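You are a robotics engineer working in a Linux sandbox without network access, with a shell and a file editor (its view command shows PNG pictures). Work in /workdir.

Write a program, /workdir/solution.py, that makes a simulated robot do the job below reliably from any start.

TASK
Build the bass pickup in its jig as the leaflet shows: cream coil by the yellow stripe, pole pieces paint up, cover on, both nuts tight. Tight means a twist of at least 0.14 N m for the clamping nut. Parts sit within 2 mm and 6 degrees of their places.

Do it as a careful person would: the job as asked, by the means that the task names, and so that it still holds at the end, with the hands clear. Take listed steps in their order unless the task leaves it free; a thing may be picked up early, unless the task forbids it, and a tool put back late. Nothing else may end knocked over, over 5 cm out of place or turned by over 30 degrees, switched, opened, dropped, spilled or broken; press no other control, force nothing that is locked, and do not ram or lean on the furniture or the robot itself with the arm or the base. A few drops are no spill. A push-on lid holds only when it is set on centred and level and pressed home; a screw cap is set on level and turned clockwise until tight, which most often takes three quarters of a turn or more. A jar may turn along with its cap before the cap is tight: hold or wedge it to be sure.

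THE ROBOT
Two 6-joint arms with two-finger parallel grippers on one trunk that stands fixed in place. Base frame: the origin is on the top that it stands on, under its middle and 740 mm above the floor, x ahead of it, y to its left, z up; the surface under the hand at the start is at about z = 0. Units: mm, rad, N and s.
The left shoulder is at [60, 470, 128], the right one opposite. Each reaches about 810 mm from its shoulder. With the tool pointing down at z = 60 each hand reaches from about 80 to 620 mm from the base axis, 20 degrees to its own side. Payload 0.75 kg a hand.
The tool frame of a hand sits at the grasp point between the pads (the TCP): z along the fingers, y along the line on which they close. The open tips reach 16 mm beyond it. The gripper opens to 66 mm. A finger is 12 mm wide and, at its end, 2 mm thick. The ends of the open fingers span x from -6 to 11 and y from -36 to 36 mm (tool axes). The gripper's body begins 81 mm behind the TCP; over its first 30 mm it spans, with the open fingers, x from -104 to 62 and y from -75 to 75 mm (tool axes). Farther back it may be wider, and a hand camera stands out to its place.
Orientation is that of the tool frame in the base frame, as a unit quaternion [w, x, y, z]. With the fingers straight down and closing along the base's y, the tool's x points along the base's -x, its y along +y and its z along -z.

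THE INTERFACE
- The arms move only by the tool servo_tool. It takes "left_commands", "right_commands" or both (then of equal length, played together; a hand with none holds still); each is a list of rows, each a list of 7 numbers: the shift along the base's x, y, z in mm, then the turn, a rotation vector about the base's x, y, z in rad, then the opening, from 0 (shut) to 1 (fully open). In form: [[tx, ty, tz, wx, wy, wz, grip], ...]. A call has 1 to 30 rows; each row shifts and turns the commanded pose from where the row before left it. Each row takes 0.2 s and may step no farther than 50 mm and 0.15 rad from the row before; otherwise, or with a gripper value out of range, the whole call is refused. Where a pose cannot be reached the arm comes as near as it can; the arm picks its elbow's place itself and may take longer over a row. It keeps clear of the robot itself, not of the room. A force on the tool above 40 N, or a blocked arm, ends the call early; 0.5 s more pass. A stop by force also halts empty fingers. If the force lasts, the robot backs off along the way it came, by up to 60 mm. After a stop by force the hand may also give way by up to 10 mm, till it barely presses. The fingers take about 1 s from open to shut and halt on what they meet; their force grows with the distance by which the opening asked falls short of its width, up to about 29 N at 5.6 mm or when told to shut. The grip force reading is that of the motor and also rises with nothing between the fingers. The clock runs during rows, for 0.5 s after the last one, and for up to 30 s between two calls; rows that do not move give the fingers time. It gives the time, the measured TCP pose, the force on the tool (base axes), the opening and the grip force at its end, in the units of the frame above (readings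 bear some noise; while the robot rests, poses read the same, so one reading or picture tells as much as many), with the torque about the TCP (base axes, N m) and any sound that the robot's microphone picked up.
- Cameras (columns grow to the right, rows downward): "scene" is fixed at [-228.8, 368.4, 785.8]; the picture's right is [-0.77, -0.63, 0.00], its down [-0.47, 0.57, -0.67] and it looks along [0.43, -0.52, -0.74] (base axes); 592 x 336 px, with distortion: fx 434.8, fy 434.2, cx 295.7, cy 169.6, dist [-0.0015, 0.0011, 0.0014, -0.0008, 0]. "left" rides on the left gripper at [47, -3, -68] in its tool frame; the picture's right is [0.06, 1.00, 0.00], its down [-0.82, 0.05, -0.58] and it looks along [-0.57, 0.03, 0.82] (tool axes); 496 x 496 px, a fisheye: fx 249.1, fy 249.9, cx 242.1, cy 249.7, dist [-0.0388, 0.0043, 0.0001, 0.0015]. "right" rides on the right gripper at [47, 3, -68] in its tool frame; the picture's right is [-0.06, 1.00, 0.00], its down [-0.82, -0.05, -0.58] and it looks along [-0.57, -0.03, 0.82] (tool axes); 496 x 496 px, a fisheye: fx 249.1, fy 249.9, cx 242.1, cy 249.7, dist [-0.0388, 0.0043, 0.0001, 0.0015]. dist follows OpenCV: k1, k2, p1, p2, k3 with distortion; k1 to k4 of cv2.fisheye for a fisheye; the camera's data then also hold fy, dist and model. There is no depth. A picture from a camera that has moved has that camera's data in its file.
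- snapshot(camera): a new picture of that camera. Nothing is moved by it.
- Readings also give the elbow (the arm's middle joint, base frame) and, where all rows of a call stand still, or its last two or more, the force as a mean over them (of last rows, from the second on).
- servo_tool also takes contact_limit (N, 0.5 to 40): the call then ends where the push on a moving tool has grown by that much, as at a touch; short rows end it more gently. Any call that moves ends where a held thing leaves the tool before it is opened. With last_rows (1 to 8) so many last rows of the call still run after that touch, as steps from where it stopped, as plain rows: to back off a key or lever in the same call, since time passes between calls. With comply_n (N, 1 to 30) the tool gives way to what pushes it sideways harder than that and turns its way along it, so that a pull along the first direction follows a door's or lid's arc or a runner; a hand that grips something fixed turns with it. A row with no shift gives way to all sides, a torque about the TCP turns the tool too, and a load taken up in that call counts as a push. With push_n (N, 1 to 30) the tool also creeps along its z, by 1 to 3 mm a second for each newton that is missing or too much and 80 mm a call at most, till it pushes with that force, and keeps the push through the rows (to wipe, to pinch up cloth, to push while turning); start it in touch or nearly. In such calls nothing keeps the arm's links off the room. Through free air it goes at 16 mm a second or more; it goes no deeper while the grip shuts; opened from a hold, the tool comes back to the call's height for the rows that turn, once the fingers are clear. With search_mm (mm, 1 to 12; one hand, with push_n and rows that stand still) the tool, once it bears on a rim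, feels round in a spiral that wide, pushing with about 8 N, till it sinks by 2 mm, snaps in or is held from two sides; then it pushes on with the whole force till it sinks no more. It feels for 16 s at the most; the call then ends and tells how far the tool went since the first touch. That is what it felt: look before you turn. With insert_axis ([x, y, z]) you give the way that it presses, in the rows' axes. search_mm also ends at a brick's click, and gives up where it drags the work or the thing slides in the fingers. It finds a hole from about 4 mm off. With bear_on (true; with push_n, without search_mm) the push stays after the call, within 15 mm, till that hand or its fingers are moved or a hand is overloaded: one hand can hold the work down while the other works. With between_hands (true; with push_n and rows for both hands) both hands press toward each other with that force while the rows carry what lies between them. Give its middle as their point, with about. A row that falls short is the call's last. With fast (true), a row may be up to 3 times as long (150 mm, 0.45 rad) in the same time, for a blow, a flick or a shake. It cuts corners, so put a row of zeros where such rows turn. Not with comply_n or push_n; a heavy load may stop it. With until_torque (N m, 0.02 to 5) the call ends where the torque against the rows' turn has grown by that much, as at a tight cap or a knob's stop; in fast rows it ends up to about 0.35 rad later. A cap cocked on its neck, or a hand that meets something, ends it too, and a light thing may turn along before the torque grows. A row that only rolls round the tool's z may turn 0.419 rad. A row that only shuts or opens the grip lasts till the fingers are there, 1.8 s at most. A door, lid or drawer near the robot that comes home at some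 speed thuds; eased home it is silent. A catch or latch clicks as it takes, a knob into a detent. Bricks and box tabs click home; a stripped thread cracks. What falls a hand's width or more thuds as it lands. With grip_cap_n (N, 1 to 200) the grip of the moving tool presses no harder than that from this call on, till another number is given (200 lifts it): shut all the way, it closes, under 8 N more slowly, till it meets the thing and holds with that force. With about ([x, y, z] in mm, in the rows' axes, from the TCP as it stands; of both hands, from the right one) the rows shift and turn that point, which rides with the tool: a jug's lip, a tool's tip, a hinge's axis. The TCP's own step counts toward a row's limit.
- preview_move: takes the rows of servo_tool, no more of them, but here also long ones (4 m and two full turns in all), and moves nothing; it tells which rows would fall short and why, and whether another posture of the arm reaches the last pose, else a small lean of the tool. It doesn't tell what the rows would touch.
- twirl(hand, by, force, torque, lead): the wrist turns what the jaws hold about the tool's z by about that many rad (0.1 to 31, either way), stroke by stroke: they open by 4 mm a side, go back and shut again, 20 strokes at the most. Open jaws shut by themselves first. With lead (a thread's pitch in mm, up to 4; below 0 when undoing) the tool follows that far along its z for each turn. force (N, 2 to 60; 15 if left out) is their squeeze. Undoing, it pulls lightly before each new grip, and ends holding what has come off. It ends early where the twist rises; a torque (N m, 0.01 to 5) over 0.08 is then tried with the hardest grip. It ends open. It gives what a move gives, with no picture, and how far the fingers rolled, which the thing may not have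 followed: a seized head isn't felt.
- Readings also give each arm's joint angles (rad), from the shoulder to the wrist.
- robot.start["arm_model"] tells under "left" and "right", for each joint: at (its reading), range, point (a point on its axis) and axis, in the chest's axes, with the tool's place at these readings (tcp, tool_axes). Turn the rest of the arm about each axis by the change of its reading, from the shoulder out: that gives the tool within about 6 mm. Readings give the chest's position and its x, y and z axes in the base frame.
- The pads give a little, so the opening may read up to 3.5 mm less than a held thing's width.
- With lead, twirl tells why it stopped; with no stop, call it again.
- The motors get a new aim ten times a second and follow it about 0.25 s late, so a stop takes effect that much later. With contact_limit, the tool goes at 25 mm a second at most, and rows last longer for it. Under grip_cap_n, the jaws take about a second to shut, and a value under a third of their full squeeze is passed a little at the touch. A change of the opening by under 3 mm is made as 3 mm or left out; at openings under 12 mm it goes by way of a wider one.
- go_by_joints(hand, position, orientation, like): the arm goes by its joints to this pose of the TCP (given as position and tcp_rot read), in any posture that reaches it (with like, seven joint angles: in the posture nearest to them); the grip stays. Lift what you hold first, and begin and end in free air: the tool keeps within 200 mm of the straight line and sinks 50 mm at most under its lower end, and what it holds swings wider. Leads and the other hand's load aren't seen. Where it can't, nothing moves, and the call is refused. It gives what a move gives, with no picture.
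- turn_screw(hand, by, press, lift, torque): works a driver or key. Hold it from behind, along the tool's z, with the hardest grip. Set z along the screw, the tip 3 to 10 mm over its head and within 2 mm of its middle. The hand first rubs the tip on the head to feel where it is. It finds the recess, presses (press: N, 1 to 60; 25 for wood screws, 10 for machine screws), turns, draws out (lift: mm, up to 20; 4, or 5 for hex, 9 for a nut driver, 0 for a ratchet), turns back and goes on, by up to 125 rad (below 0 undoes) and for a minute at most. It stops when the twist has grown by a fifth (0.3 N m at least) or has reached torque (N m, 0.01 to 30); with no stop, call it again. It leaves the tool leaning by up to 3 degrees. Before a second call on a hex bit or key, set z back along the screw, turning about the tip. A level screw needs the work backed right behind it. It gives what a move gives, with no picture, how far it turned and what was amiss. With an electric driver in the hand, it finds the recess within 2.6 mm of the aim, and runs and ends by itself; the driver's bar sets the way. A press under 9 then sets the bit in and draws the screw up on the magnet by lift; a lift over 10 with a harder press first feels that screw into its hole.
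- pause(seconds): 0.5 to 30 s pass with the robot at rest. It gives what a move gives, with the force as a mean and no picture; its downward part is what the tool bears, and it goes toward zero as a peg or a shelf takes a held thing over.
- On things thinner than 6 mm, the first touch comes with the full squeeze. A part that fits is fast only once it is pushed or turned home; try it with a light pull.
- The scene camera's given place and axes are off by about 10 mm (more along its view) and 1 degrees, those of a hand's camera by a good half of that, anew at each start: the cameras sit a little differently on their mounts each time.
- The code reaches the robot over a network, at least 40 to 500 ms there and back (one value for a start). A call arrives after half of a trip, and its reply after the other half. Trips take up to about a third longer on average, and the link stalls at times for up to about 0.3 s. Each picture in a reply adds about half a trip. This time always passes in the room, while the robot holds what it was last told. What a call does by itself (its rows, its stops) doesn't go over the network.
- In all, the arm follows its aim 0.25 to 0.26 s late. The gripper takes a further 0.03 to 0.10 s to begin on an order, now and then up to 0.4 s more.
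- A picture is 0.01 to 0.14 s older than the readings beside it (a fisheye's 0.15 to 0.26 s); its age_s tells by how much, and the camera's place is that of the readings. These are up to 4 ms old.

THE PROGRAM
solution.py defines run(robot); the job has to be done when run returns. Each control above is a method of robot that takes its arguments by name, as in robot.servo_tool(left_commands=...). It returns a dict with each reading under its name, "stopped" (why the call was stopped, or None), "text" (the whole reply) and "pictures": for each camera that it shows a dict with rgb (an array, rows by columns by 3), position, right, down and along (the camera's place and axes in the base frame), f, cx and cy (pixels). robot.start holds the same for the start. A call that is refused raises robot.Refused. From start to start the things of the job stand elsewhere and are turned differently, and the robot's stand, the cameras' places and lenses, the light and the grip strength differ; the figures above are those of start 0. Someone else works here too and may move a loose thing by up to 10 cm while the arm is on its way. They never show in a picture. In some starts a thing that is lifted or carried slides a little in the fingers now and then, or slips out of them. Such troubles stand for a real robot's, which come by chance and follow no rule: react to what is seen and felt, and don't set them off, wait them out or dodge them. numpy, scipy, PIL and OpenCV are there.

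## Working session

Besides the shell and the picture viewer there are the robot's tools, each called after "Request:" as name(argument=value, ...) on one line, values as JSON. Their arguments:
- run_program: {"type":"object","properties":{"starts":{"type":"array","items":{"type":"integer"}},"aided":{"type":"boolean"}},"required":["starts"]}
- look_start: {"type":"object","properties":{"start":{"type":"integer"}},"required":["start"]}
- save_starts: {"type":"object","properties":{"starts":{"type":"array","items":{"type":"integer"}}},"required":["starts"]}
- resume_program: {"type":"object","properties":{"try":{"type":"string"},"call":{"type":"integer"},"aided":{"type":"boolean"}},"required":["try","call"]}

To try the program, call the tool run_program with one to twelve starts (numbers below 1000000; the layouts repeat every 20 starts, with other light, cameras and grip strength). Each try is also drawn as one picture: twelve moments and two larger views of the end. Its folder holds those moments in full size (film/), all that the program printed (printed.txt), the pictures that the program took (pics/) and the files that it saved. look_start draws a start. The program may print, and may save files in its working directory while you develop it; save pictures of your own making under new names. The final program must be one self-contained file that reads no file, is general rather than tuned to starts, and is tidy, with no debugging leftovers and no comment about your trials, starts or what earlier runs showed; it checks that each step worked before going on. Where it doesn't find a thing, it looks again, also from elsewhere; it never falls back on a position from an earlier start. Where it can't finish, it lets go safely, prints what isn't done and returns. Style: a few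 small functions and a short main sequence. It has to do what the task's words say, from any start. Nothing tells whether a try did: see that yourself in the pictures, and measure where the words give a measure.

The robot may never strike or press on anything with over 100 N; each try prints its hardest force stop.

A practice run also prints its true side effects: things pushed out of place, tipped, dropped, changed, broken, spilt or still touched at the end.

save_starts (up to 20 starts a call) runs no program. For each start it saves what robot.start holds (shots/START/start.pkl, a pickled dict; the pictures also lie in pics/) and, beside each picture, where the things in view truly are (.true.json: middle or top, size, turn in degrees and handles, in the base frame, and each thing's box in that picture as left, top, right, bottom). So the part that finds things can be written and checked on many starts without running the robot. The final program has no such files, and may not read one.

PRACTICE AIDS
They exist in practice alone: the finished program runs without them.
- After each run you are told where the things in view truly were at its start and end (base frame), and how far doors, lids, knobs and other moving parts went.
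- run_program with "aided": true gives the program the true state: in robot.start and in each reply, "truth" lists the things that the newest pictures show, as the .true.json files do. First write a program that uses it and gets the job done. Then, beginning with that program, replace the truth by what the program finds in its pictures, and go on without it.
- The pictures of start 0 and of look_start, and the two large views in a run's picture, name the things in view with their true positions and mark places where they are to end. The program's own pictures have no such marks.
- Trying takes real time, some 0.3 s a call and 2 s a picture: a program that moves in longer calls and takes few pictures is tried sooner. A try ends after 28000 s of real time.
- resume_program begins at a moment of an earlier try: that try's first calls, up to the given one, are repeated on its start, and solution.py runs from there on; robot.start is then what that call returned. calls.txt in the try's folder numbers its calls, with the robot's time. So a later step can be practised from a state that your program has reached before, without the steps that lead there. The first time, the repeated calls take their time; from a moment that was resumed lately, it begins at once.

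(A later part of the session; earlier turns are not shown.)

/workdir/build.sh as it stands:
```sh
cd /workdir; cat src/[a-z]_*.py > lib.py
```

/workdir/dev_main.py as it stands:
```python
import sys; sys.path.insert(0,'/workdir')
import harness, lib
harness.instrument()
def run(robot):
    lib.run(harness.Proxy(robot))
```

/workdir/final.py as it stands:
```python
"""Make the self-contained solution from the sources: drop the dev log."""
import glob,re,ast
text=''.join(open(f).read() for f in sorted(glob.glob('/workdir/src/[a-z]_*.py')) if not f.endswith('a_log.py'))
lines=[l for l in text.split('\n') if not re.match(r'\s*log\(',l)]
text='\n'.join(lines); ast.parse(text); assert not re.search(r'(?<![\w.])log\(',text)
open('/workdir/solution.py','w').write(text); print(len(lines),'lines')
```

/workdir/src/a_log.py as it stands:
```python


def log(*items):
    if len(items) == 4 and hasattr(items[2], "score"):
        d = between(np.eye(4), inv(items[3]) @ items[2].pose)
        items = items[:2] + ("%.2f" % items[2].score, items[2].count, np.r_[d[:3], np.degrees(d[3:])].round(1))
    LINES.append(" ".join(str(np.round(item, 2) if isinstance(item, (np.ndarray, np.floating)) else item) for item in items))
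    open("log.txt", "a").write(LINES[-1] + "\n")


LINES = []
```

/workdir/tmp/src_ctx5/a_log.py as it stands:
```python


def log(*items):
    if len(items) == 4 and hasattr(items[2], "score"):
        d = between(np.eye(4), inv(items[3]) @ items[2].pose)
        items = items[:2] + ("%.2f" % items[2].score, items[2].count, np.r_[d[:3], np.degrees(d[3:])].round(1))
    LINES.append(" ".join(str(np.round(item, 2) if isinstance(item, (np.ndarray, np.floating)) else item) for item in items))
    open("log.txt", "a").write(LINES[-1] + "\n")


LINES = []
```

Request:
run_program(starts=[41,42])

```text
start 41: the program ran to its end; ended at 1802 s after 993 calls; force stops 0; side effects: none; picture: runs/052_start41/film.png
truly, at the start (base frame, mm): pickup baseplate middle [233.0, 185.0, 18.0], turned -90.0 degrees; pickup coil middle [315.0, 151.0, 6.0], turned 119.0 degrees; pole piece middle [125.0, -104.0, 10.0], turned -19.0 degrees; pole piece middle [76.0, -249.0, 10.0], turned 90.0 degrees; pole piece middle [109.0, -248.0, 10.0], turned 130.0 degrees; pole piece middle [254.0, -330.0, 14.0], turned -90.0 degrees; pickup coil middle [252.0, 338.0, 6.0], turned 152.0 degrees; pole piece middle [82.0, -173.0, 10.0], turned 87.0 degrees; pole piece middle [222.0, -330.0, 14.0], turned -90.0 degrees; pole piece middle [416.0, -167.0, 10.0], turned -14.0 degrees; pole piece middle [172.0, -212.0, 10.0], turned 78.0 degrees; pickup cover middle [402.0, 151.0, 10.0], turned -81.0 degrees; clamping nut middle [381.0, -65.0, 11.0], turned 66.0 degrees; clamping nut middle [314.0, -234.0, 11.0], turned -64.0 degrees; leaflet middle [590.0, 4.0, 133.0], turned -97.0 degrees
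truly, at the end (base frame, mm): pickup baseplate middle [263.0, -50.0, 32.0], turned 90.0 degrees; pickup coil middle [246.0, -51.0, 36.0], turned -89.0 degrees; pole piece middle [246.0, -60.0, 40.0], turned 17.0 degrees; pole piece middle [246.0, -22.0, 40.0], turned 124.0 degrees; pole piece middle [247.0, -79.0, 40.0], turned 120.0 degrees; pole piece middle [247.0, -41.0, 40.0], turned -18.0 degrees; pickup coil middle [280.0, -50.0, 36.0], turned -90.0 degrees; pole piece middle [279.0, -60.0, 40.0], turned 133.0 degrees; pole piece middle [280.0, -22.0, 40.0], turned -42.0 degrees; pole piece middle [280.0, -41.0, 40.0], turned -16.0 degrees; pole piece middle [280.0, -79.0, 40.0], turned 76.0 degrees; pickup cover middle [263.0, -51.0, 40.0], turned -90.0 degrees; clamping nut middle [263.0, 13.0, 48.0], turned 144.0 degrees; clamping nut middle [263.0, -113.0, 48.0], turned 145.0 degrees
Mishap at 'build nut': a pose is out of reach

start 42: the program ran to its end; ended at 1846 s after 890 calls; force stops 0; side effects: none; picture: runs/052_start42/film.png
truly, at the start (base frame, mm): pickup baseplate middle [133.0, 235.0, 18.0], turned -90.0 degrees; pickup coil middle [199.0, 164.0, 6.0], turned 75.0 degrees; pole piece middle [35.0, -76.0, 10.0], turned -86.0 degrees; pole piece middle [52.0, -145.0, 10.0], turned 166.0 degrees; pole piece middle [64.0, -103.0, 10.0], turned -132.0 degrees; pole piece middle [190.0, -291.0, 10.0], turned 159.0 degrees; pickup coil middle [371.0, 310.0, 6.0], turned -79.0 degrees; pole piece middle [25.0, -145.0, 10.0], turned 7.0 degrees; pole piece middle [101.0, -330.0, 10.0], turned -108.0 degrees; pole piece middle [277.0, -50.0, 10.0], turned 15.0 degrees; pole piece middle [16.0, -204.0, 10.0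], turned -149.0 degrees; pickup cover middle [293.0, 170.0, 10.0], turned -63.0 degrees; clamping nut middle [337.0, -83.0, 11.0], turned 99.0 degrees; clamping nut middle [363.0, -287.0, 11.0], turned -49.0 degrees; leaflet middle [487.0, 4.0, 133.0], turned -87.0 degrees
truly, at the end (base frame, mm): pickup baseplate middle [163.0, 1.0, 32.0], turned -90.0 degrees; pickup coil middle [146.0, 0.0, 36.0], turned 90.0 degrees; pole piece middle [146.0, 28.0, 40.0], turned -105.0 degrees; pole piece middle [146.0, -29.0, 40.0], turned -169.0 degrees; pole piece middle [146.0, 9.0, 40.0], turned 15.0 degrees; pole piece middle [146.0, -10.0, 40.0], turned -135.0 degrees; pickup coil middle [179.0, 0.0, 36.0], turned 90.0 degrees; pole piece middle [179.0, 10.0, 40.0], turned 75.0 degrees; pole piece middle [179.0, 29.0, 40.0], turned 105.0 degrees; pole piece middle [180.0, -28.0, 40.0], turned 15.0 degrees; pole piece middle [179.0, -9.0, 40.0], turned -105.0 degrees; pickup cover middle [163.0, -1.0, 40.0], turned -90.0 degrees; clamping nut middle [163.0, 63.0, 48.0], turned 140.0 degrees; clamping nut middle [163.0, -63.0, 48.0], turned -24.0 degrees
```

```bash
cd /workdir && ls && wc -l src/* && cat dev_main.py | tail -80 && cat final.py && cat build.sh
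```

```text
__pycache__
ba_jig.py
build.sh
cases.py
collect.py
dev.py
dev_main.py
drops.py
dropset.py
edge_groups.py
edit.py
exp1.py
exp2.py
exp3.py
final.py
fing0.py
flat_test.py
glob_ba.py
harness.py
hist.py
idplot.py
intr.py
kin0.py
kin1.py
kin2.py
kin3.py
lib.py
nut_test.py
nutpics.py
off.py
parts0.py
pics
plan_all.py
plot.py
runs
shots
show.py
solution.py
src
start0
stock_test.py
t.py
t2.py
tmp
tools.py
track_test.py
v.py
vis0.py
why.py
      0 src/__pycache__
     70 src/a_geometry.py
     11 src/a_log.py
    201 src/b_arm.py
    175 src/c_shapes.py
    114 src/d_vision.py
    365 src/e_finding.py
    183 src/f_bench.py
    118 src/g_plans.py
    429 src/h_handling.py
     65 src/i_main.py
   1731 totalwc: src/__pycache__: Is a directory
```

```bash
cd /workdir && cat src/i_main.py src/h_handling.py
```

```text
def unload(bench, arm):
    """Rise clear, and set down what the hand still holds the way it lay before."""
    if not holding(arm):
        bench.things = [thing for thing in bench.things if thing is not arm.held]
        arm.held = None
        return let_go(bench, arm)
    thing, corners = arm.held, apply(arm.source, arm.held.shape.corners)
    rest = shift(*-corners.mean(0)[:2], -corners[:, 2].min()) @ arm.source
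    places = [T for spot in free_spots(bench, thing, arm.tool[:3, 3])[:10] for T in spun(thing, spot @ rest, range(0, 360, 45))]
    place = easiest(bench, arm, thing, places, inv(arm.taken))[1]
    put_down(bench, arm, arm.source if place is None or thing.name == "plate" else place)


def recover(bench, step, slant):
    """After a mishap: empty the hand and look round the spot; everywhere, if the part is missing or mishaps go on."""
    bench.mishaps.append(bench.working.tool)
    unload(bench, bench.working)
    bench.inspect(bench.working.tool[:3, 3], 130)
    if len(bench.mishaps) > 3 or sum(thing.kind == step.kind for thing in bench.things) < COUNTS.get(step.kind, 1):
        bench.search(slant)


def persist(bench, action, step):
    """Do a step, trying anew after each mishap. Gives whether it got done."""
    bench.mishaps = []
    for slant in (None, 0, 40, -40, 80, -80, 20, -20):
        try:
            if slant is not None:
                recover(bench, step, slant)
            action(bench, step)
            return True
        except Trouble as trouble:
            print(f"Mishap at '{action.__name__} {step.kind}':", trouble)
            log("TROUBLE", trouble)
    return False


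def withdraw(bench):
    """Let go of whatever is held and take both hands away from the work."""
    for action in (lambda: holding(bench.working) and unload(bench, bench.working), lambda: let_go(bench, bench.working),
                   lambda: bench.park(bench.working)):
        try:
            action()
        except Trouble as trouble:
            print("While withdrawing:", trouble)


def run(robot):
    bench, steps = Bench(robot), make_steps()
    jobs = [(build, step) for step in steps] + [(tighten, step) for step in steps[:-3:-1]]
    undone = list(range(len(jobs)))
    try:
        bench.explore()
        for index, (action, step) in enumerate(jobs):
            if persist(bench, action, step):
                undone.remove(index)
            elif action is build:
                break
    except Trouble as trouble:
        print("Could not begin:", trouble)
    withdraw(bench)
    if undone:
        print("Not done:", ", ".join(f"{jobs[index][0].__name__} {jobs[index][1].kind}" for index in undone))


# -------------------------------------------------------- taking and putting

# How far a thing's pose may be off (mm, rad; in its own frame) in the fingers, and once built in.
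IN_HAND = {"flat": [0.3, 4, 4, 0.1, 0.003, 0.004], "pole": [3, 0.03, 0.05, 0.002, 0.004, 0.001], "nut": [3, 0.03, 1.5, 0.002, 0.02, 0.001]}
SHOULDER, WRIST = np.eye(6)[1], np.array([0, 0, 0, 1, 1, 0])
DIP, HEAD = 4.0, 21.7  # how far a part is lowered past its entry; the width of a nut's head in the fingers
THREAD_TOP, TURNING_HEIGHT = 38.0, 69.5  # where a nut's foot meets the thread; where the fingertips just clear the cover
SNUG, TIGHT = 0.15, 0.22  # twists (N m): the one asked for, and that one with the wrist's own friction on top
NIP, LOOSE = 1.0, 25  # a hard stroke, and a turn that leaves a nut well short of the cover (rad)
SEATED = [[0.7, 0.7, 3, 0.03, 0.03, 0.02], [0.5, 0.5, 3, 0.004, 0.004, 0.001]]
JIG_PLAY, BUILT_IN = [5, 5, 3, 0.004, 0.004, 0.03], [1, 1, 0.1, 0.002, 0.002, 0.02]


def refit(bench, view, thing, start, play, reaches=(8, 5, 3, 2, 2)):
    """Fit a thing near start, in the base frame, minding what else stands in the view."""
    to_camera, held = inv(view.camera), view.arm.held
    if held is not None:
        held.pose = view.tool @ view.arm.load
    others = [(other.shape, to_camera @ other.pose) for other in bench.things
              if not thing.same(other) and np.linalg.norm(other.middle - thing.middle) < 130]
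    fit = view.fit(thing.shape, to_camera @ start, play, reaches, others)
    return fit._replace(pose=view.camera @ fit.pose)


def track(bench, arm, thing):
    """Make sure that a loose thing still is where it was, and correct its pose."""
    view = bench.look(arm)
    masks = colour_masks(view)

    def filled(fit):
        return (overlap(view, masks, thing.kind, fit.pose) or 0) if thing.name in ROUND else fit.count / len(thing.shape.points)

    starts = [shift(x, y) @ thing.pose for x, y in ((0, 0), (4, 0), (-4, 0), (0, 4), (0, -4))]
    fits = [refit(bench, view, thing, start, play_of(thing.name, start)) for start in starts]
    fit = max(fits, key=lambda fit: fit.score + filled(fit))
    log("track", thing.kind, fit, thing.pose)
    log("   filled", filled(fit))
    if fit.score + filled(fit) < (1.2 if thing.upright and thing.name != "pole" else 1):
        raise Trouble(f"the {thing.name} is no longer where it was")
    thing.pose = fit.pose


def take(bench, thing, plan):
    """Grip a loose thing as planned."""
    arm, thing.pose = plan.arm, plan.source
    bench.use(arm)
    others = [other for other in bench.things if other is not thing]
    arm.opening = max((opening_for(thing, plan.grip, spare) for spare in SPARE),
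                      key=lambda opening: min(bench.margins(thing.pose @ plan.grip, opening, others)[1:].min(), 1.5))
    bench.travel(arm, bench.above(arm, thing.pose @ plan.grip))
    arm.send([], rest=2)
    track(bench, arm, thing)
    tips = apply(thing.pose @ plan.grip, finger_slices(arm.opening, 1, 2)[0])[:, 2].min()
    arm.settle(shift(z=thing.top + 4 - tips) @ thing.pose @ plan.grip, within=1, tries=3)
    track(bench, arm, thing)
    if arm.settle(thing.pose @ plan.grip, within=0.5, tries=4) > 2.5 + GIVE.get(thing.name, 0):
        raise Trouble(f"the fingers did not get down round the {thing.name}")
    arm.set_jaws(0)
    if abs(arm.width + 1.3 - span(thing, plan.grip)) > 2:
        raise Trouble(f"the fingers missed the {thing.name}")
    arm.held, arm.load = thing, squared(inv(arm.tool) @ thing.pose, inv(plan.grip))
    arm.taken, arm.source = arm.load, thing.pose


def squared(load, planned):
    """A pose in the tool frame, centred and lined up as the pads do it."""
    step = between(planned, load) * [1, 0, 1, 0, 1, 0]
    return shift(*step[:3]) @ pose(motion(step)[:3, :3] @ planned[:3, :3], planned[:3, 3])


def holding(arm):
    return arm.held is not None and arm.width > span(arm.held, inv(arm.taken)) - 4.5


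def measure_load(view):
    """Measure how the thing lies in the fingers, where it may have slid. Gives whether that is clear enough to go on."""
    arm, usable = view.arm, view.usable
    thing = arm.held
    if not holding(arm):
        raise Trouble(f"the {thing.name} slipped out of the fingers")
    view.usable = view.rim if thing.name == "pole" else usable
    starts = [arm.taken] if thing.name in ROUND else [arm.taken @ shift(z=-slide) @ turn(X, tilt) for slide in (0, 4, 8) for tilt in (0, -5, 5)]
    fit = max((view.fit(thing.shape, inv(arm.mount()) @ start, IN_HAND.get(thing.name, IN_HAND["flat"])) for start in starts),
              key=lambda fit: fit.score)
    view.usable = usable
    log("load", thing.kind, fit, inv(arm.mount()) @ arm.taken)
    if fit.score > 0.3:
        arm.load = arm.mount() @ fit.pose
    return fit.score > 0.4 or thing.name in ROUND


def look_with_load(bench, arm):
    view = bench.look(arm)
    if not measure_load(view):
        raise Trouble(f"the {arm.held.name} has shifted in the fingers")
    return view


def let_go(bench, arm):
    """Open the fingers a little and rise clear."""
    if arm.held is not None:
        arm.held.pose = arm.tool @ arm.load
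    arm.held = None
    arm.set_jaws(min(max(arm.width + 1 + LET_GO, 16), FULL_OPENING))
    if abs(arm.tool[2, 1]) > 0.3:
        arm.move(arm.tool @ shift(z=-20))
    arm.move(bench.above(arm, arm.tool), rest=4)


def lower(arm, T, floor):
    """Sink toward T in short steps, till the tool is at most floor above it or is held up. Gives its height over T."""
    aim = height = (arm.tool - T)[2, 3]
    while aim > floor and height - aim < 3.5:
        aim = max(aim - 5.5, floor)
        arm.move(shift(z=aim) @ T, rest=3)
        height = (arm.tool - T)[2, 3]
        log("  lower", round(aim, 1), (arm.tool - T)[:3, 3])
    return height


def put_down(bench, arm, target):
    """Set the held thing on the table."""
    bench.travel(arm, bench.above(arm, target @ inv(arm.load)))
    arm.send([], rest=2)
    measure_load(bench.look(arm))
    arm.settle(shift(z=5) @ target @ inv(arm.load), within=1, tries=3)
    lower(arm, target @ inv(arm.load), -4)
    arm.send([arm.q + arm.leads(arm.q).mean(0)])
    thing = arm.held
    let_go(bench, arm)
    thing.pose = shift(*(thing.pose - target)[:2, 3]) @ target


def drag(bench, thing):
    """Draw a thing that the fingers can't get round into the open, pressing on its top with their shut tips."""
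    arm, others = bench.nearest(thing.middle), [other for other in bench.things if other is not thing]
    points = apply(thing.pose, np.vstack([thing.shape.points, thing.shape.corners]))

    def room(way):
        gaps = [shape.distance(apply(inv(place), points + share * way)).min() for share in (0.3, 0.6, 1)
                for shape, place in bench.bodies + [(other.shape, other.pose) for other in others]]
        return np.minimum(gaps, 30).sum() + min(bench.ground.room(points + way).min(), 100)

    way = max(35 * circle(16), key=room)
    thick = thing.shape.size[2] if thing.upright else thing.shape.size[0]
    top = apply(thing.pose, thick * Z) if thing.upright else [*apply(thing.pose, 0.8 * thing.shape.size * Z)[:2], thing.top]
    way[2] = np.clip(level(others, top + way) + thick - top[2], -10, 0)
    poses = [shift(*top) @ turn(Z, angle) @ turn(Y, lean) @ fingertips() for lean in (0, 20, -20) for angle in range(0, 360, 45)]
    T = max(poses, key=lambda T: min((arm.posture(P) is not None) * min(bench.margins(P, 0, others)[1:].min(), 3)
                                     for P in (T, shift(*way) @ T)))
    if bench.margins(T, 0, others)[1:].min() < 0.4:
        raise Trouble(f"the {thing.name} lies where the hand can't get at it")
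    bench.use(arm)
    arm.opening = 0
    bench.travel(arm, bench.above(arm, T))
    arm.settle(shift(z=5) @ T, within=1, tries=3)
    for share in (0, 0.33, 0.67, 1):
        arm.move(shift(*share * way - DIP * Z) @ T)
    arm.move(bench.above(arm, arm.tool))


def swung(arm, q, z):
    """The posture q with the shoulder alone turned to put the tool at the height z."""
    return q + SHOULDER * (z - arm.true_pose(q)[2, 3]) / arm.chain(q)[1][2, 1]


def line_up(arm, T):
    """Hover so that the shoulder's arc, the arm's steadiest move, leads down through T."""
    hover = arm.true_pose(swung(arm, arm.nearby(T), T[2, 3] + 3.5))
    for count in range(8):
        miss = (arm.true_pose(swung(arm, arm.q, T[2, 3])) - T)[:2, 3]
        if np.linalg.norm(miss) < 0.25 + 0.05 * count and abs((arm.tool - hover)[2, 3]) < 2:
            break
        arm.settle(hover, within=0, tries=1)
    log("  lined up", count, miss, (arm.tool - T)[2, 3])


def dip(arm, T):
    """Swing down a little past T, where a part meets its opening, and stir it there till it sinks. Gives whether it did."""
    leads = arm.leads(arm.q)
    command = swung(arm, arm.q, T[2, 3] - DIP) + np.where(SHOULDER, leads[1], leads.mean(0))
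    arm.send([command], rest=3)
    log("  dip", (arm.tool - T)[:3, 3], np.array(arm.reply[arm.hand + "_ft_force"]))
    sideways = np.linalg.pinv(arm.chain(arm.q)[1][:2] * WRIST)
    for radius in (1.5, 2.2, 2.9, 3.6):
        if (arm.tool - T)[2, 3] < 1.5 - DIP:
            break
        arm.send([command + sideways @ (radius * way[:2]) for way in circle(9)], rest=2)
        log("  stir", radius, (arm.tool - T)[:3, 3], np.array(arm.reply[arm.hand + "_ft_force"]))
    return (arm.tool - T)[2, 3] < 1.5 - DIP


def wind(arm, angle, height=None, **options):
    """Roll the wrist alone, clockwise, the shoulder bearing down toward a height if one is given. Gives why it stopped, or None."""
    leads = arm.leads(arm.q)
    command = arm.q + leads.mean(0) if height is None else swung(arm, arm.q, height) + np.where(SHOULDER, leads[1], leads.mean(0))
    return arm.send([command + arm.clockwise * part for part in np.linspace(0, angle, int(abs(angle) / 0.135) + 2)[1:]], **options)


def roll_span(bench, arm):
    """The least and the greatest roll that the wrist reaches from here with the gripper clear of the surroundings."""
    ends = []
    for way in BOTH:
        q, step = arm.q, 0.2 * way * arm.clockwise
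        while way * (q @ arm.clockwise) < 2.6 and bench.margins(arm.true_pose(q + step), arm.opening)[1:].min() > 1:
            q = q + step
        ends.append(q @ arm.clockwise)
    return ends


def twist(arm):
    return arm.reply[arm.hand + "_ft_torque"][2]


def grip_head(arm, axis, roll, offset=0):
    """Open the fingers, roll the wrist to this angle and grip the nut's head afresh, its axis at offset along the tool's x."""
    def upright():
        return shift(*axis) @ turn(Z, heading(-arm.tool[:3, 0])) @ DOWN @ shift(-offset)

    for offset in offset + np.array([0, 1.5, 3]):
        arm.set_jaws(HEAD + 10)
        arm.settle(upright(), within=3, tries=2)
        wind(arm, roll - arm.roll)
        arm.settle(upright(), within=0.8, tries=3)
        arm.set_jaws(0)
        if abs(arm.width - HEAD) < 2.5:
            return
        log("  regrip", arm.width, arm.tool[:3, 3] - axis)
    raise Trouble("the nut is not on its stud")


def nip_up(arm):
    """Turn on in small steps past a whole flat of the head, so that the nut takes all the twist that the pads can give.

    Gives the greatest twist read (N m)."""
    start, leads, twists = arm.tool @ shift(PAD_MIDDLE), arm.leads(arm.q).mean(0), [0]
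    for angle in np.linspace(0, np.degrees(NIP), 9)[1:]:
        if arm.send([arm.nearby(start @ turn(Z, angle) @ shift(-PAD_MIDDLE)) + leads]):
            break
        twists.append(twist(arm))
        drift = (arm.tool @ shift(PAD_MIDDLE) - start)[:3, 3]
        log("    ", twists[-1], drift, arm.width)
        if twists[-1] > 2 * SNUG or np.linalg.norm(drift) > 3.5 or arm.tool[2, 3] < TURNING_HEIGHT - 2.5:
            break
    log("  nip", np.array(twists), arm.tool[:3, 3], arm.width)
    return max(twists)


def run_down(bench, arm, stud, most, raised=0):
    """Turn a nut down its stud, stroke by stroke, by about so many rad. Gives whether it met resistance before that."""
    (first, last), turned, stopped = roll_span(bench, arm), 0, False
    if last - first < NIP:
        raise Trouble("there is no room for turning the nut")
    while turned < most and not stopped:
        grip_head(arm, [*stud[:2], TURNING_HEIGHT + raised * (turned < 14)], first)
        while arm.roll < last - 0.2 and not stopped:
            stopped = wind(arm, min(last - arm.roll, 1.6), TURNING_HEIGHT, until_torque=0.08) or twist(arm) > SNUG
        turned += arm.roll - first
        log("  stroke", round(turned, 1), arm.tool[:3, 3], twist(arm), arm.width, bool(stopped), arm.reply[arm.hand + "_ft_force"])
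    return bool(stopped)


def tighten(bench, step):
    """Turn a nut on till it is tight."""
    (arm, stud), peaks = bench.studs[step.seat[1, 3]], [0]
    bench.use(arm)
    arm.opening = HEAD + 10
    poses = [shift(*stud[:2], TURNING_HEIGHT) @ turn(Z, angle) @ DOWN for angle in range(0, 360, 30)]
    T = max(poses, key=lambda T: (arm.posture(T) is not None, bench.margins(T, arm.opening)[1:].min()))
    bench.travel(arm, bench.above(arm, T))
    arm.settle(T, within=1, tries=3)
    last = roll_span(bench, arm)[1]
    while len(peaks) < 12 and (peaks[-1] >= SNUG or run_down(bench, arm, stud, 45)):
        grip_head(arm, [*stud[:2], TURNING_HEIGHT + 0.7], min(arm.roll, last - NIP), PAD_MIDDLE)
        peaks.append(nip_up(arm))
        if sum(peak >= TIGHT for peak in peaks) >= 2 or min(peaks[-5:]) >= SNUG:
            return let_go(bench, arm)
    raise Trouble("the nut does not get tight")


# ------------------------------------------------------------------ building

Step = collections.namedtuple("Step", "kind seat base entry")


def make_steps():
    """The leaflet's steps: the part, its seat in the jig, what carries it, and how high above its seat it first meets that."""
    deck = BLOCK_TOP + PLATE_TOP
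    sides = {"cream": -COIL_X, "black": COIL_X}
    return ([Step("plate", shift(z=BLOCK_TOP), ["jig"], STUD_TOP - BLOCK_TOP)]
            + [Step(coil, shift(x, 0, deck), ["plate"], 7) for coil, x in sides.items()]
            + [Step(paint, shift(sides[coil], y, deck), [coil], COIL_TOP) for paint, coil in (("blue", "black"), ("red", "cream"))
               for y in HOLE_YS]
            + [Step("cover", shift(z=deck), ["jig", "cream", "black"], STUD_TOP - deck)]
            + [Step("nut", shift(0, end * STUD_Y, THREAD_TOP), ["jig"], STUD_TOP - THREAD_TOP) for end in BOTH])


def sight_seat(bench, view, step):
    """How the seat, as this view shows it, lies off the place where it is expected: a list of one, or of none."""
    fit = refit(bench, view, bench.jig, bench.jig.pose, JIG_PLAY)
    log("jig", "", fit, bench.jig.pose)
    if fit.count < 15 or fit.score < 0.6:
        return []
    drift, offsets = fit.pose @ inv(bench.jig.pose), []
    for thing in bench.things:
        if thing is bench.jig and "jig" in step.base:
            offsets.append(between(thing.pose @ step.seat, drift @ thing.pose @ step.seat))
        elif thing.done and thing.kind in step.base:
            fit = refit(bench, view, thing, drift @ thing.pose, BUILT_IN, (4, 3, 2, 2))
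            log("base", thing.kind, fit, drift @ thing.pose)
            carried = (fit.pose if fit.score > 0.55 and fit.count > 25 else drift @ thing.pose) @ inv(thing.pose)
            offsets.append(between(bench.jig.pose @ step.seat, carried @ bench.jig.pose @ step.seat))
    return [np.mean(offsets, 0)]


def aim(bench, arm, step, target):
    """Bring the held part right over its seat. Gives the tool pose at which it is seated."""
    wide, offsets = arm.width > 40, []
    for sides in ((82, 68, 50), (-82, -68, -50)) if wide else ((0,),):
        poses = [bench.above(arm, target @ shift(side) @ inv(arm.load)) for side in sides]
        for T in [T for T in poses if not wide or arm.posture(T) is not None and bench.margins(T, arm.width).min() > 1][:1]:
            bench.travel(arm, T)
            arm.send([], rest=2)
            offsets += sight_seat(bench, look_with_load(bench, arm), step)
    seat = displaced(target, np.mean(offsets or [np.zeros(6)], 0))
    bench.travel(arm, bench.above(arm, seat @ inv(arm.load)))
    arm.settle(shift(z=step.entry + 4) @ seat @ inv(arm.load), within=0.6, tries=2)
    view = look_with_load(bench, arm)
    offsets = offsets if wide else sight_seat(bench, view, step) or offsets
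    if not offsets:
        raise Trouble("the jig can't be made out")
    return displaced(target, np.mean(offsets, 0)) @ inv(arm.load)


def insert(bench, arm, step, target):
    """Lower the held part into its seat. Gives where its foot has got to."""
    for _ in range(3):
        T = aim(bench, arm, step, target)
        line_up(arm, shift(z=step.entry) @ T)
        if dip(arm, shift(z=step.entry) @ T):
            T[:2, 3] = arm.tool[:2, 3]
            if lower(arm, T, -2.5) < 3.5:
                return apply(T @ arm.load, np.zeros(3))
        arm.move(bench.above(arm, arm.tool))
    raise Trouble(f"the {arm.held.name} would not go into its seat")


def choose(bench, step):
    """The part that serves a step best, and its next move."""
    parts = [thing for thing in bench.things if thing.kind == step.kind and not thing.done]
    for group in ([part for part in parts if part.upright], parts):
        plans = [(part, next_move(bench, part, bench.jig.pose @ step.seat)) for part in group]
        part, plan = min(plans, key=lambda option: option[1].cost, default=(None, NO_MOVE))
        if plan.arm is not None:
            break
    if part is None:
        raise Trouble(f"no {step.kind} part is in sight")
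    return part, plan


def fetch(bench, step):
    """Get a part for this step into a hand, the right way up. Gives the move that seats it."""
    for _ in range(5):
        part, plan = choose(bench, step)
        if not part.upright or plan.arm is None:
            bench.inspect(part.middle, 25)
            part, plan = choose(bench, step)
        if plan.arm is None:
            log("DRAG", step.kind, part.middle, part.pose[:3, 2])
            drag(bench, part)
            bench.inspect(part.middle, 80)
            continue
        log("FETCH", step.kind, plan.arm.hand, round(plan.cost, 1), part.middle, part.pose[:3, 2], "to", plan.target[:3, 3], "lean", round(np.degrees(np.arccos(-(plan.source @ plan.grip)[2, 2]))))
        take(bench, part, plan)
        if bench.jig.covers(plan.target[:3, 3], 0):
            return plan
        put_down(bench, plan.arm, plan.target)
    raise Trouble(f"the {step.kind} part could not be brought into a good position")


def sits(bench, arm, part):
    """Whether the hand's camera shows a part at its pose in the jig."""
    view = bench.look(arm)
    jig = refit(bench, view, bench.jig, bench.jig.pose, JIG_PLAY)
    seat = jig.pose @ inv(bench.jig.pose) @ part.pose
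    fit = refit(bench, view, part, seat, SEATED[part.name in ROUND], (5, 3, 2, 2))
    off = np.abs(apply(fit.pose, part.shape.corners) - apply(seat, part.shape.corners)).max(0)
    log("seated", part.kind, fit, seat)
    log("   off", off, "jig", jig.score, jig.count, overlap(view, colour_masks(view), part.kind, fit.pose) if part.name in ROUND else "")
    if part.name in ROUND:
        return fit.score > 0.5 and (off < [2.5, 2.5, 6]).all() and (overlap(view, colour_masks(view), part.kind, fit.pose) or 0) > 0.5
    return fit.score > 0.65 and (off < [2, 2, 2.8]).all()


def seat_taken(bench, arm, part):
    """Whether a part sits at its pose in the jig, as seen from above and from several sides."""
    bench.use(arm)
    arm.opening = opening_for(part, turn(Z, 90))
    poses = [bench.above(arm, shift(*part.middle) @ turn(Z, angle) @ DOWN) for angle in (0, 60, -60, 120, -120)]
    for T in [T for T in poses if bench.safe(arm, T)][:3]:
        bench.travel(arm, T)
        arm.send([], rest=3)
        if sits(bench, arm, part):
            return True
    return False


def build(bench, step):
    """Put one part into its seat, unless it has got there in a try before. Nuts are left loose."""
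    part = Thing(step.kind, bench.jig.pose @ step.seat)
    arm, foot = bench.nearest(part.middle), part.pose[:3, 3]
    if not (bench.mishaps and seat_taken(bench, arm, part)):
        plan = fetch(bench, step)
        arm, carried = plan.arm, plan.arm.held
        foot = insert(bench, arm, step, plan.target)
        if part.name == "nut":
            arm.held, carried.pose = None, part.pose
            run_down(bench, arm, foot, LOOSE, raised=2)
            part.pose = shift(z=-3) @ part.pose
        let_go(bench, arm)
        bench.things.remove(carried)
        if not (sits(bench, arm, part) or seat_taken(bench, arm, part)):
            raise Trouble(f"the {part.name} does not sit in its place")
    bench.things = [thing for thing in bench.things if not part.same(thing)] + [part]
    part.done = True
    if part.name == "nut":
        bench.studs[step.seat[1, 3]] = arm, foot
```

```bash
cd /workdir && cat dev_main.py final.py build.sh harness.py drops.py edit.py show.py why.py
```

```text
import sys; sys.path.insert(0,'/workdir')
import harness, lib
harness.instrument()
def run(robot):
    lib.run(harness.Proxy(robot))
"""Make the self-contained solution from the sources: drop the dev log."""
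import glob,re,ast
text=''.join(open(f).read() for f in sorted(glob.glob('/workdir/src/[a-z]_*.py')) if not f.endswith('a_log.py'))
lines=[l for l in text.split('\n') if not re.match(r'\s*log\(',l)]
text='\n'.join(lines); ast.parse(text); assert not re.search(r'(?<![\w.])log\(',text)
open('/workdir/solution.py','w').write(text); print(len(lines),'lines')
cd /workdir; cat src/[a-z]_*.py > lib.py
import sys,time,pickle,os,copy; sys.path.insert(0,'/workdir')
import lib
from lib import *
np.set_printoptions(precision=2,suppress=True,linewidth=200)
class Proxy:
    def __init__(s,robot,n=0): s.robot=robot; s.start=robot.start; s.Refused=robot.Refused; s.n=n; s.truth=None; s.last=None
    def __getattr__(s,name):
        f=getattr(s.robot,name)
        def call(**k):
            r=f(**k); s.n+=1; s.truth=r.get('truth',s.truth)
            if r.get('stopped') and 'torque grew' not in r['stopped']: print(f'  [{s.n}]',r['stopped'][11:80])
            if name=='snapshot': s.last=r
            return r
        return call
def checkpoint(b,name):
    r=b.robot; b.robot=None
    for a in b.arms: a.robot=None
    pickle.dump((b,r.n),open(f'ck_{name}.pkl','wb')); b.robot=r
    for a in b.arms: a.robot=r
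    log('checkpoint',name,'call',r.n)
def restore(robot,path):
    b,n=pickle.load(open('/workdir/runs/'+path,'rb')); b.robot=Proxy(robot,n)
    for a in b.arms: a.robot=b.robot
    for a in b.arms: a.clockwise=np.eye(6)[5]*np.sign(a.axes[5]@a.flange[:3,2])
    for t in b.things: t.shape=SHAPES[t.name]
    return b
def describe(b): print(' '.join(f"{t.kind}{'' if t.upright else '~'}{t.middle[:2].round().astype(int).tolist()}".replace(' ','') for t in b.things))
LOG=[]
def keep(b,arm,tag):
    r=b.robot.snapshot(camera=arm.hand); pic=r['pictures'][arm.hand]
    LOG.append(dict(tag=tag,hand=arm.hand,q=arm.q.copy(),width=arm.width,pic=pic,truth=r.get('truth'),errors=arm.errors.copy(),
        grip=arm.load,taken=getattr(arm,'taken',None),held=None if arm.held is None else b.things.index(arm.held),things=[(t.kind,t.pose.copy(),t.done) for t in b.things]))
    pickle.dump(LOG.pop(),open('log.pkl','ab')); keep.n+=1; LINES.append(''); open('log.txt','a').write(f'[{keep.n-1}] '); return View(arm,pic)
keep.n=0
def relive(b,e):
    a=b.arms[e['hand']=='right']; a.q=e['q']; a.width=e['width']; a.errors=e['errors']; a.load=e['grip']; a.taken=e.get('taken'); b.things=[]
    for k,T,d in e['things']: b.things.append(Thing(k,T)); b.things[-1].done=d
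    b.jig=b.things[0]; a.held=None if e['held'] is None else b.things[e['held']]
    return a,View(a,e['pic'])
def six(T):
    d=between(np.eye(4),T); return np.r_[d[:3],np.degrees(d[3:])]
def spy():
    def look(b,arm): return keep(b,arm,f'{b.robot.n}')
    Bench.look=look
def truth_line(T,kind=None):
    return ' '.join(f"{t['name'].replace(' ','_')}{np.round(t['centre']).astype(int).tolist()}t{round(t.get('tilt',0))}".replace(' ','') for t in T or [] if 'centre' in t and (kind is None or kind in t['name']))
def instrument():
    spy(); build,recover,explore,inspect,search=lib.build,lib.recover,Bench.explore,Bench.inspect,Bench.search
    def stock(b): log('STOCK',' '.join(f"{t.kind}{'' if t.upright else '~'}{t.middle.round().astype(int).tolist()}".replace(' ','') for t in b.things if not t.done))
    def b2(b,step):
        build(b,step); checkpoint(b,f"s{sum(t.done for t in b.things)-4}")
    def r2(b,step,twist):
        checkpoint(b,f't{b.robot.n}'); recover(b,step,twist)
    def e2(b): explore(b); stock(b); checkpoint(b,'explored')
    def i2(b,p,r): inspect(b,p,r); stock(b)
    def s2(b,t): search(b,t); stock(b)
    lib.build,lib.recover,Bench.explore,Bench.inspect,Bench.search=b2,r2,e2,i2,s2
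import sys; sys.path.insert(0,'/workdir')
import os, harness, lib
from harness import *
harness.instrument()
def drop(b,step,rng):
    plan=fetch(b,step) if step.kind not in('nut',) else None
    if plan is None:
        part,plan=choose(b,step); take(b,part,plan)
    arm=plan.arm; part=arm.held
    A=b.above(arm,arm.tool); B=b.above(arm,plan.target@inv(arm.load)); s=min(rng.uniform(.35,1.05),1)
    d=between(A,B); T=b.above(arm,displaced(A,d*s))
    b.travel(arm,T if arm.posture(T) is not None else B); arm.send([],rest=2)
    arm.opening=min(arm.width+12,66); arm.send([],rest=6); arm.held=None; b.things.remove(part)
    checkpoint(b,f'drop_{step.kind}'); log('DROP',step.kind,s,arm.tool[:3,3],harness.keep.n)
    b.inspect(arm.tool[:3,3],130); checkpoint(b,f'seen_{step.kind}')
def run(robot):
    n=int(os.getcwd().split('start')[-1]); rng=np.random.default_rng(n); b=Bench(Proxy(robot)); S=make_steps(); b.explore()
    built=[0,1,3][n%3]
    for i in (0,1,2,11,12):
        try:
            b.mishaps=[]
            if i<built: lib.build(b,S[i])
            else: drop(b,S[i],rng)
        except Trouble as e: print('T',i,e); b.working.held=None; let_go(b,b.working)
def sub(path, old, new, count=1):
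    path='/workdir/src/'+path; s=open(path).read(); assert old in s, (path, old); open(path,'w').write(s.replace(old,new,count))
def swap(path, start, end, new):
    path='/workdir/src/'+path; s=open(path).read(); a=s.index(start); b=s.index(end,a+1) if end else len(s); open(path,'w').write(s[:a]+new+s[b:])
import sys
from harness import *
from tools import save,grid,flip
from off import overlay
class R: start=None; Refused=Exception
def bench(path='016_start0/ck_explored.pkl'):
    b=restore(R,path)
    for a in b.arms: a.load=None
    return b
def logof(run):
    f=open(f'/workdir/runs/{run}/log.pkl','rb'); L=[]
    while f.peek(1): e=pickle.load(f); L+=e if isinstance(e,list) else [e]
    return L
if __name__=='__main__':
    L=logof(sys.argv[1]); idx=[int(i) for i in sys.argv[2].split(',')]; ims=[]
    for i in idx:
        im=flip(L[i]['pic']['rgb']); cv2.putText(im,f"{i} {L[i]['tag']}",(4,16),0,.55,(255,255,0),1,cv2.LINE_AA); ims.append(im)
    save('s',grid(ims,min(3,len(ims))))
def crop(v,rgb,P,extra=None,r=45,sc=5):
    c=v.project(apply(inv(v.camera),[P]))[0]
    M=np.array([[-sc,0,(c[0]+r)*sc],[0,-sc,(c[1]+r)*sc]],float)
    im=cv2.warpAffine(rgb,M,(2*r*sc,2*r*sc),flags=cv2.INTER_CUBIC)
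    if extra is not None and len(extra):
        for p in v.project(apply(inv(v.camera),extra)): cv2.circle(im,tuple(np.int32((M@[*p,1])*16).tolist()),22,(255,0,255),-1,cv2.LINE_AA,4)
    return im
def shown(v,shape,T):
    eye=apply(inv(T),v.camera[:3,3]); P,_=shape.edges(eye); return apply(T,P[~shape.hides(eye,P)])
def gam(im,g=.6): return (255*(im/255.)**g).astype(np.uint8)
from show import *
def why(path,kind,angles):
    b=bench(path); b.mishaps=[]
    for th in [t for t in b.things if t.kind==kind and not t.done]:
        print(path,th.kind,th.middle,th.pose[:3,2],'room',b.ground.room(th.middle[None]))
        others=[o for o in b.things if o is not th]; names=['table','leaflet','foot','tube','baseL','baseR']
        rows=[]
        for c,g in grips(th.name,angles):
            for P in alike(th,th.pose):
                T=P@g; m=b.margins(T,opening_for(th,g),others); near=[o.kind for o in others if np.linalg.norm(o.pose[:3,3]-T[:3,3])<300]
                k=m[1:].argmin()+1; rows.append((min(m[1:].min(),9*np.sign(m[0])),f"z{T[:3,2]} x{T[:3,0]} table {m[0]:.1f} worst {(names+near)[k]} {m[k]:.1f} {[a.posture(T) is not None for a in b.arms]}"))
        for r in sorted(rows,reverse=True)[:5]: print('   ',r[1])
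if __name__=='__main__':
    why('048_start5/ck_t733.pkl','nut',(35,135)); why('048_start10/ck_t627.pkl','nut',(35,135)); why('048_start9/ck_t121.pkl','cream',(0,30)); why('048_start13/ck_s9.pkl','red',(0,30))
```

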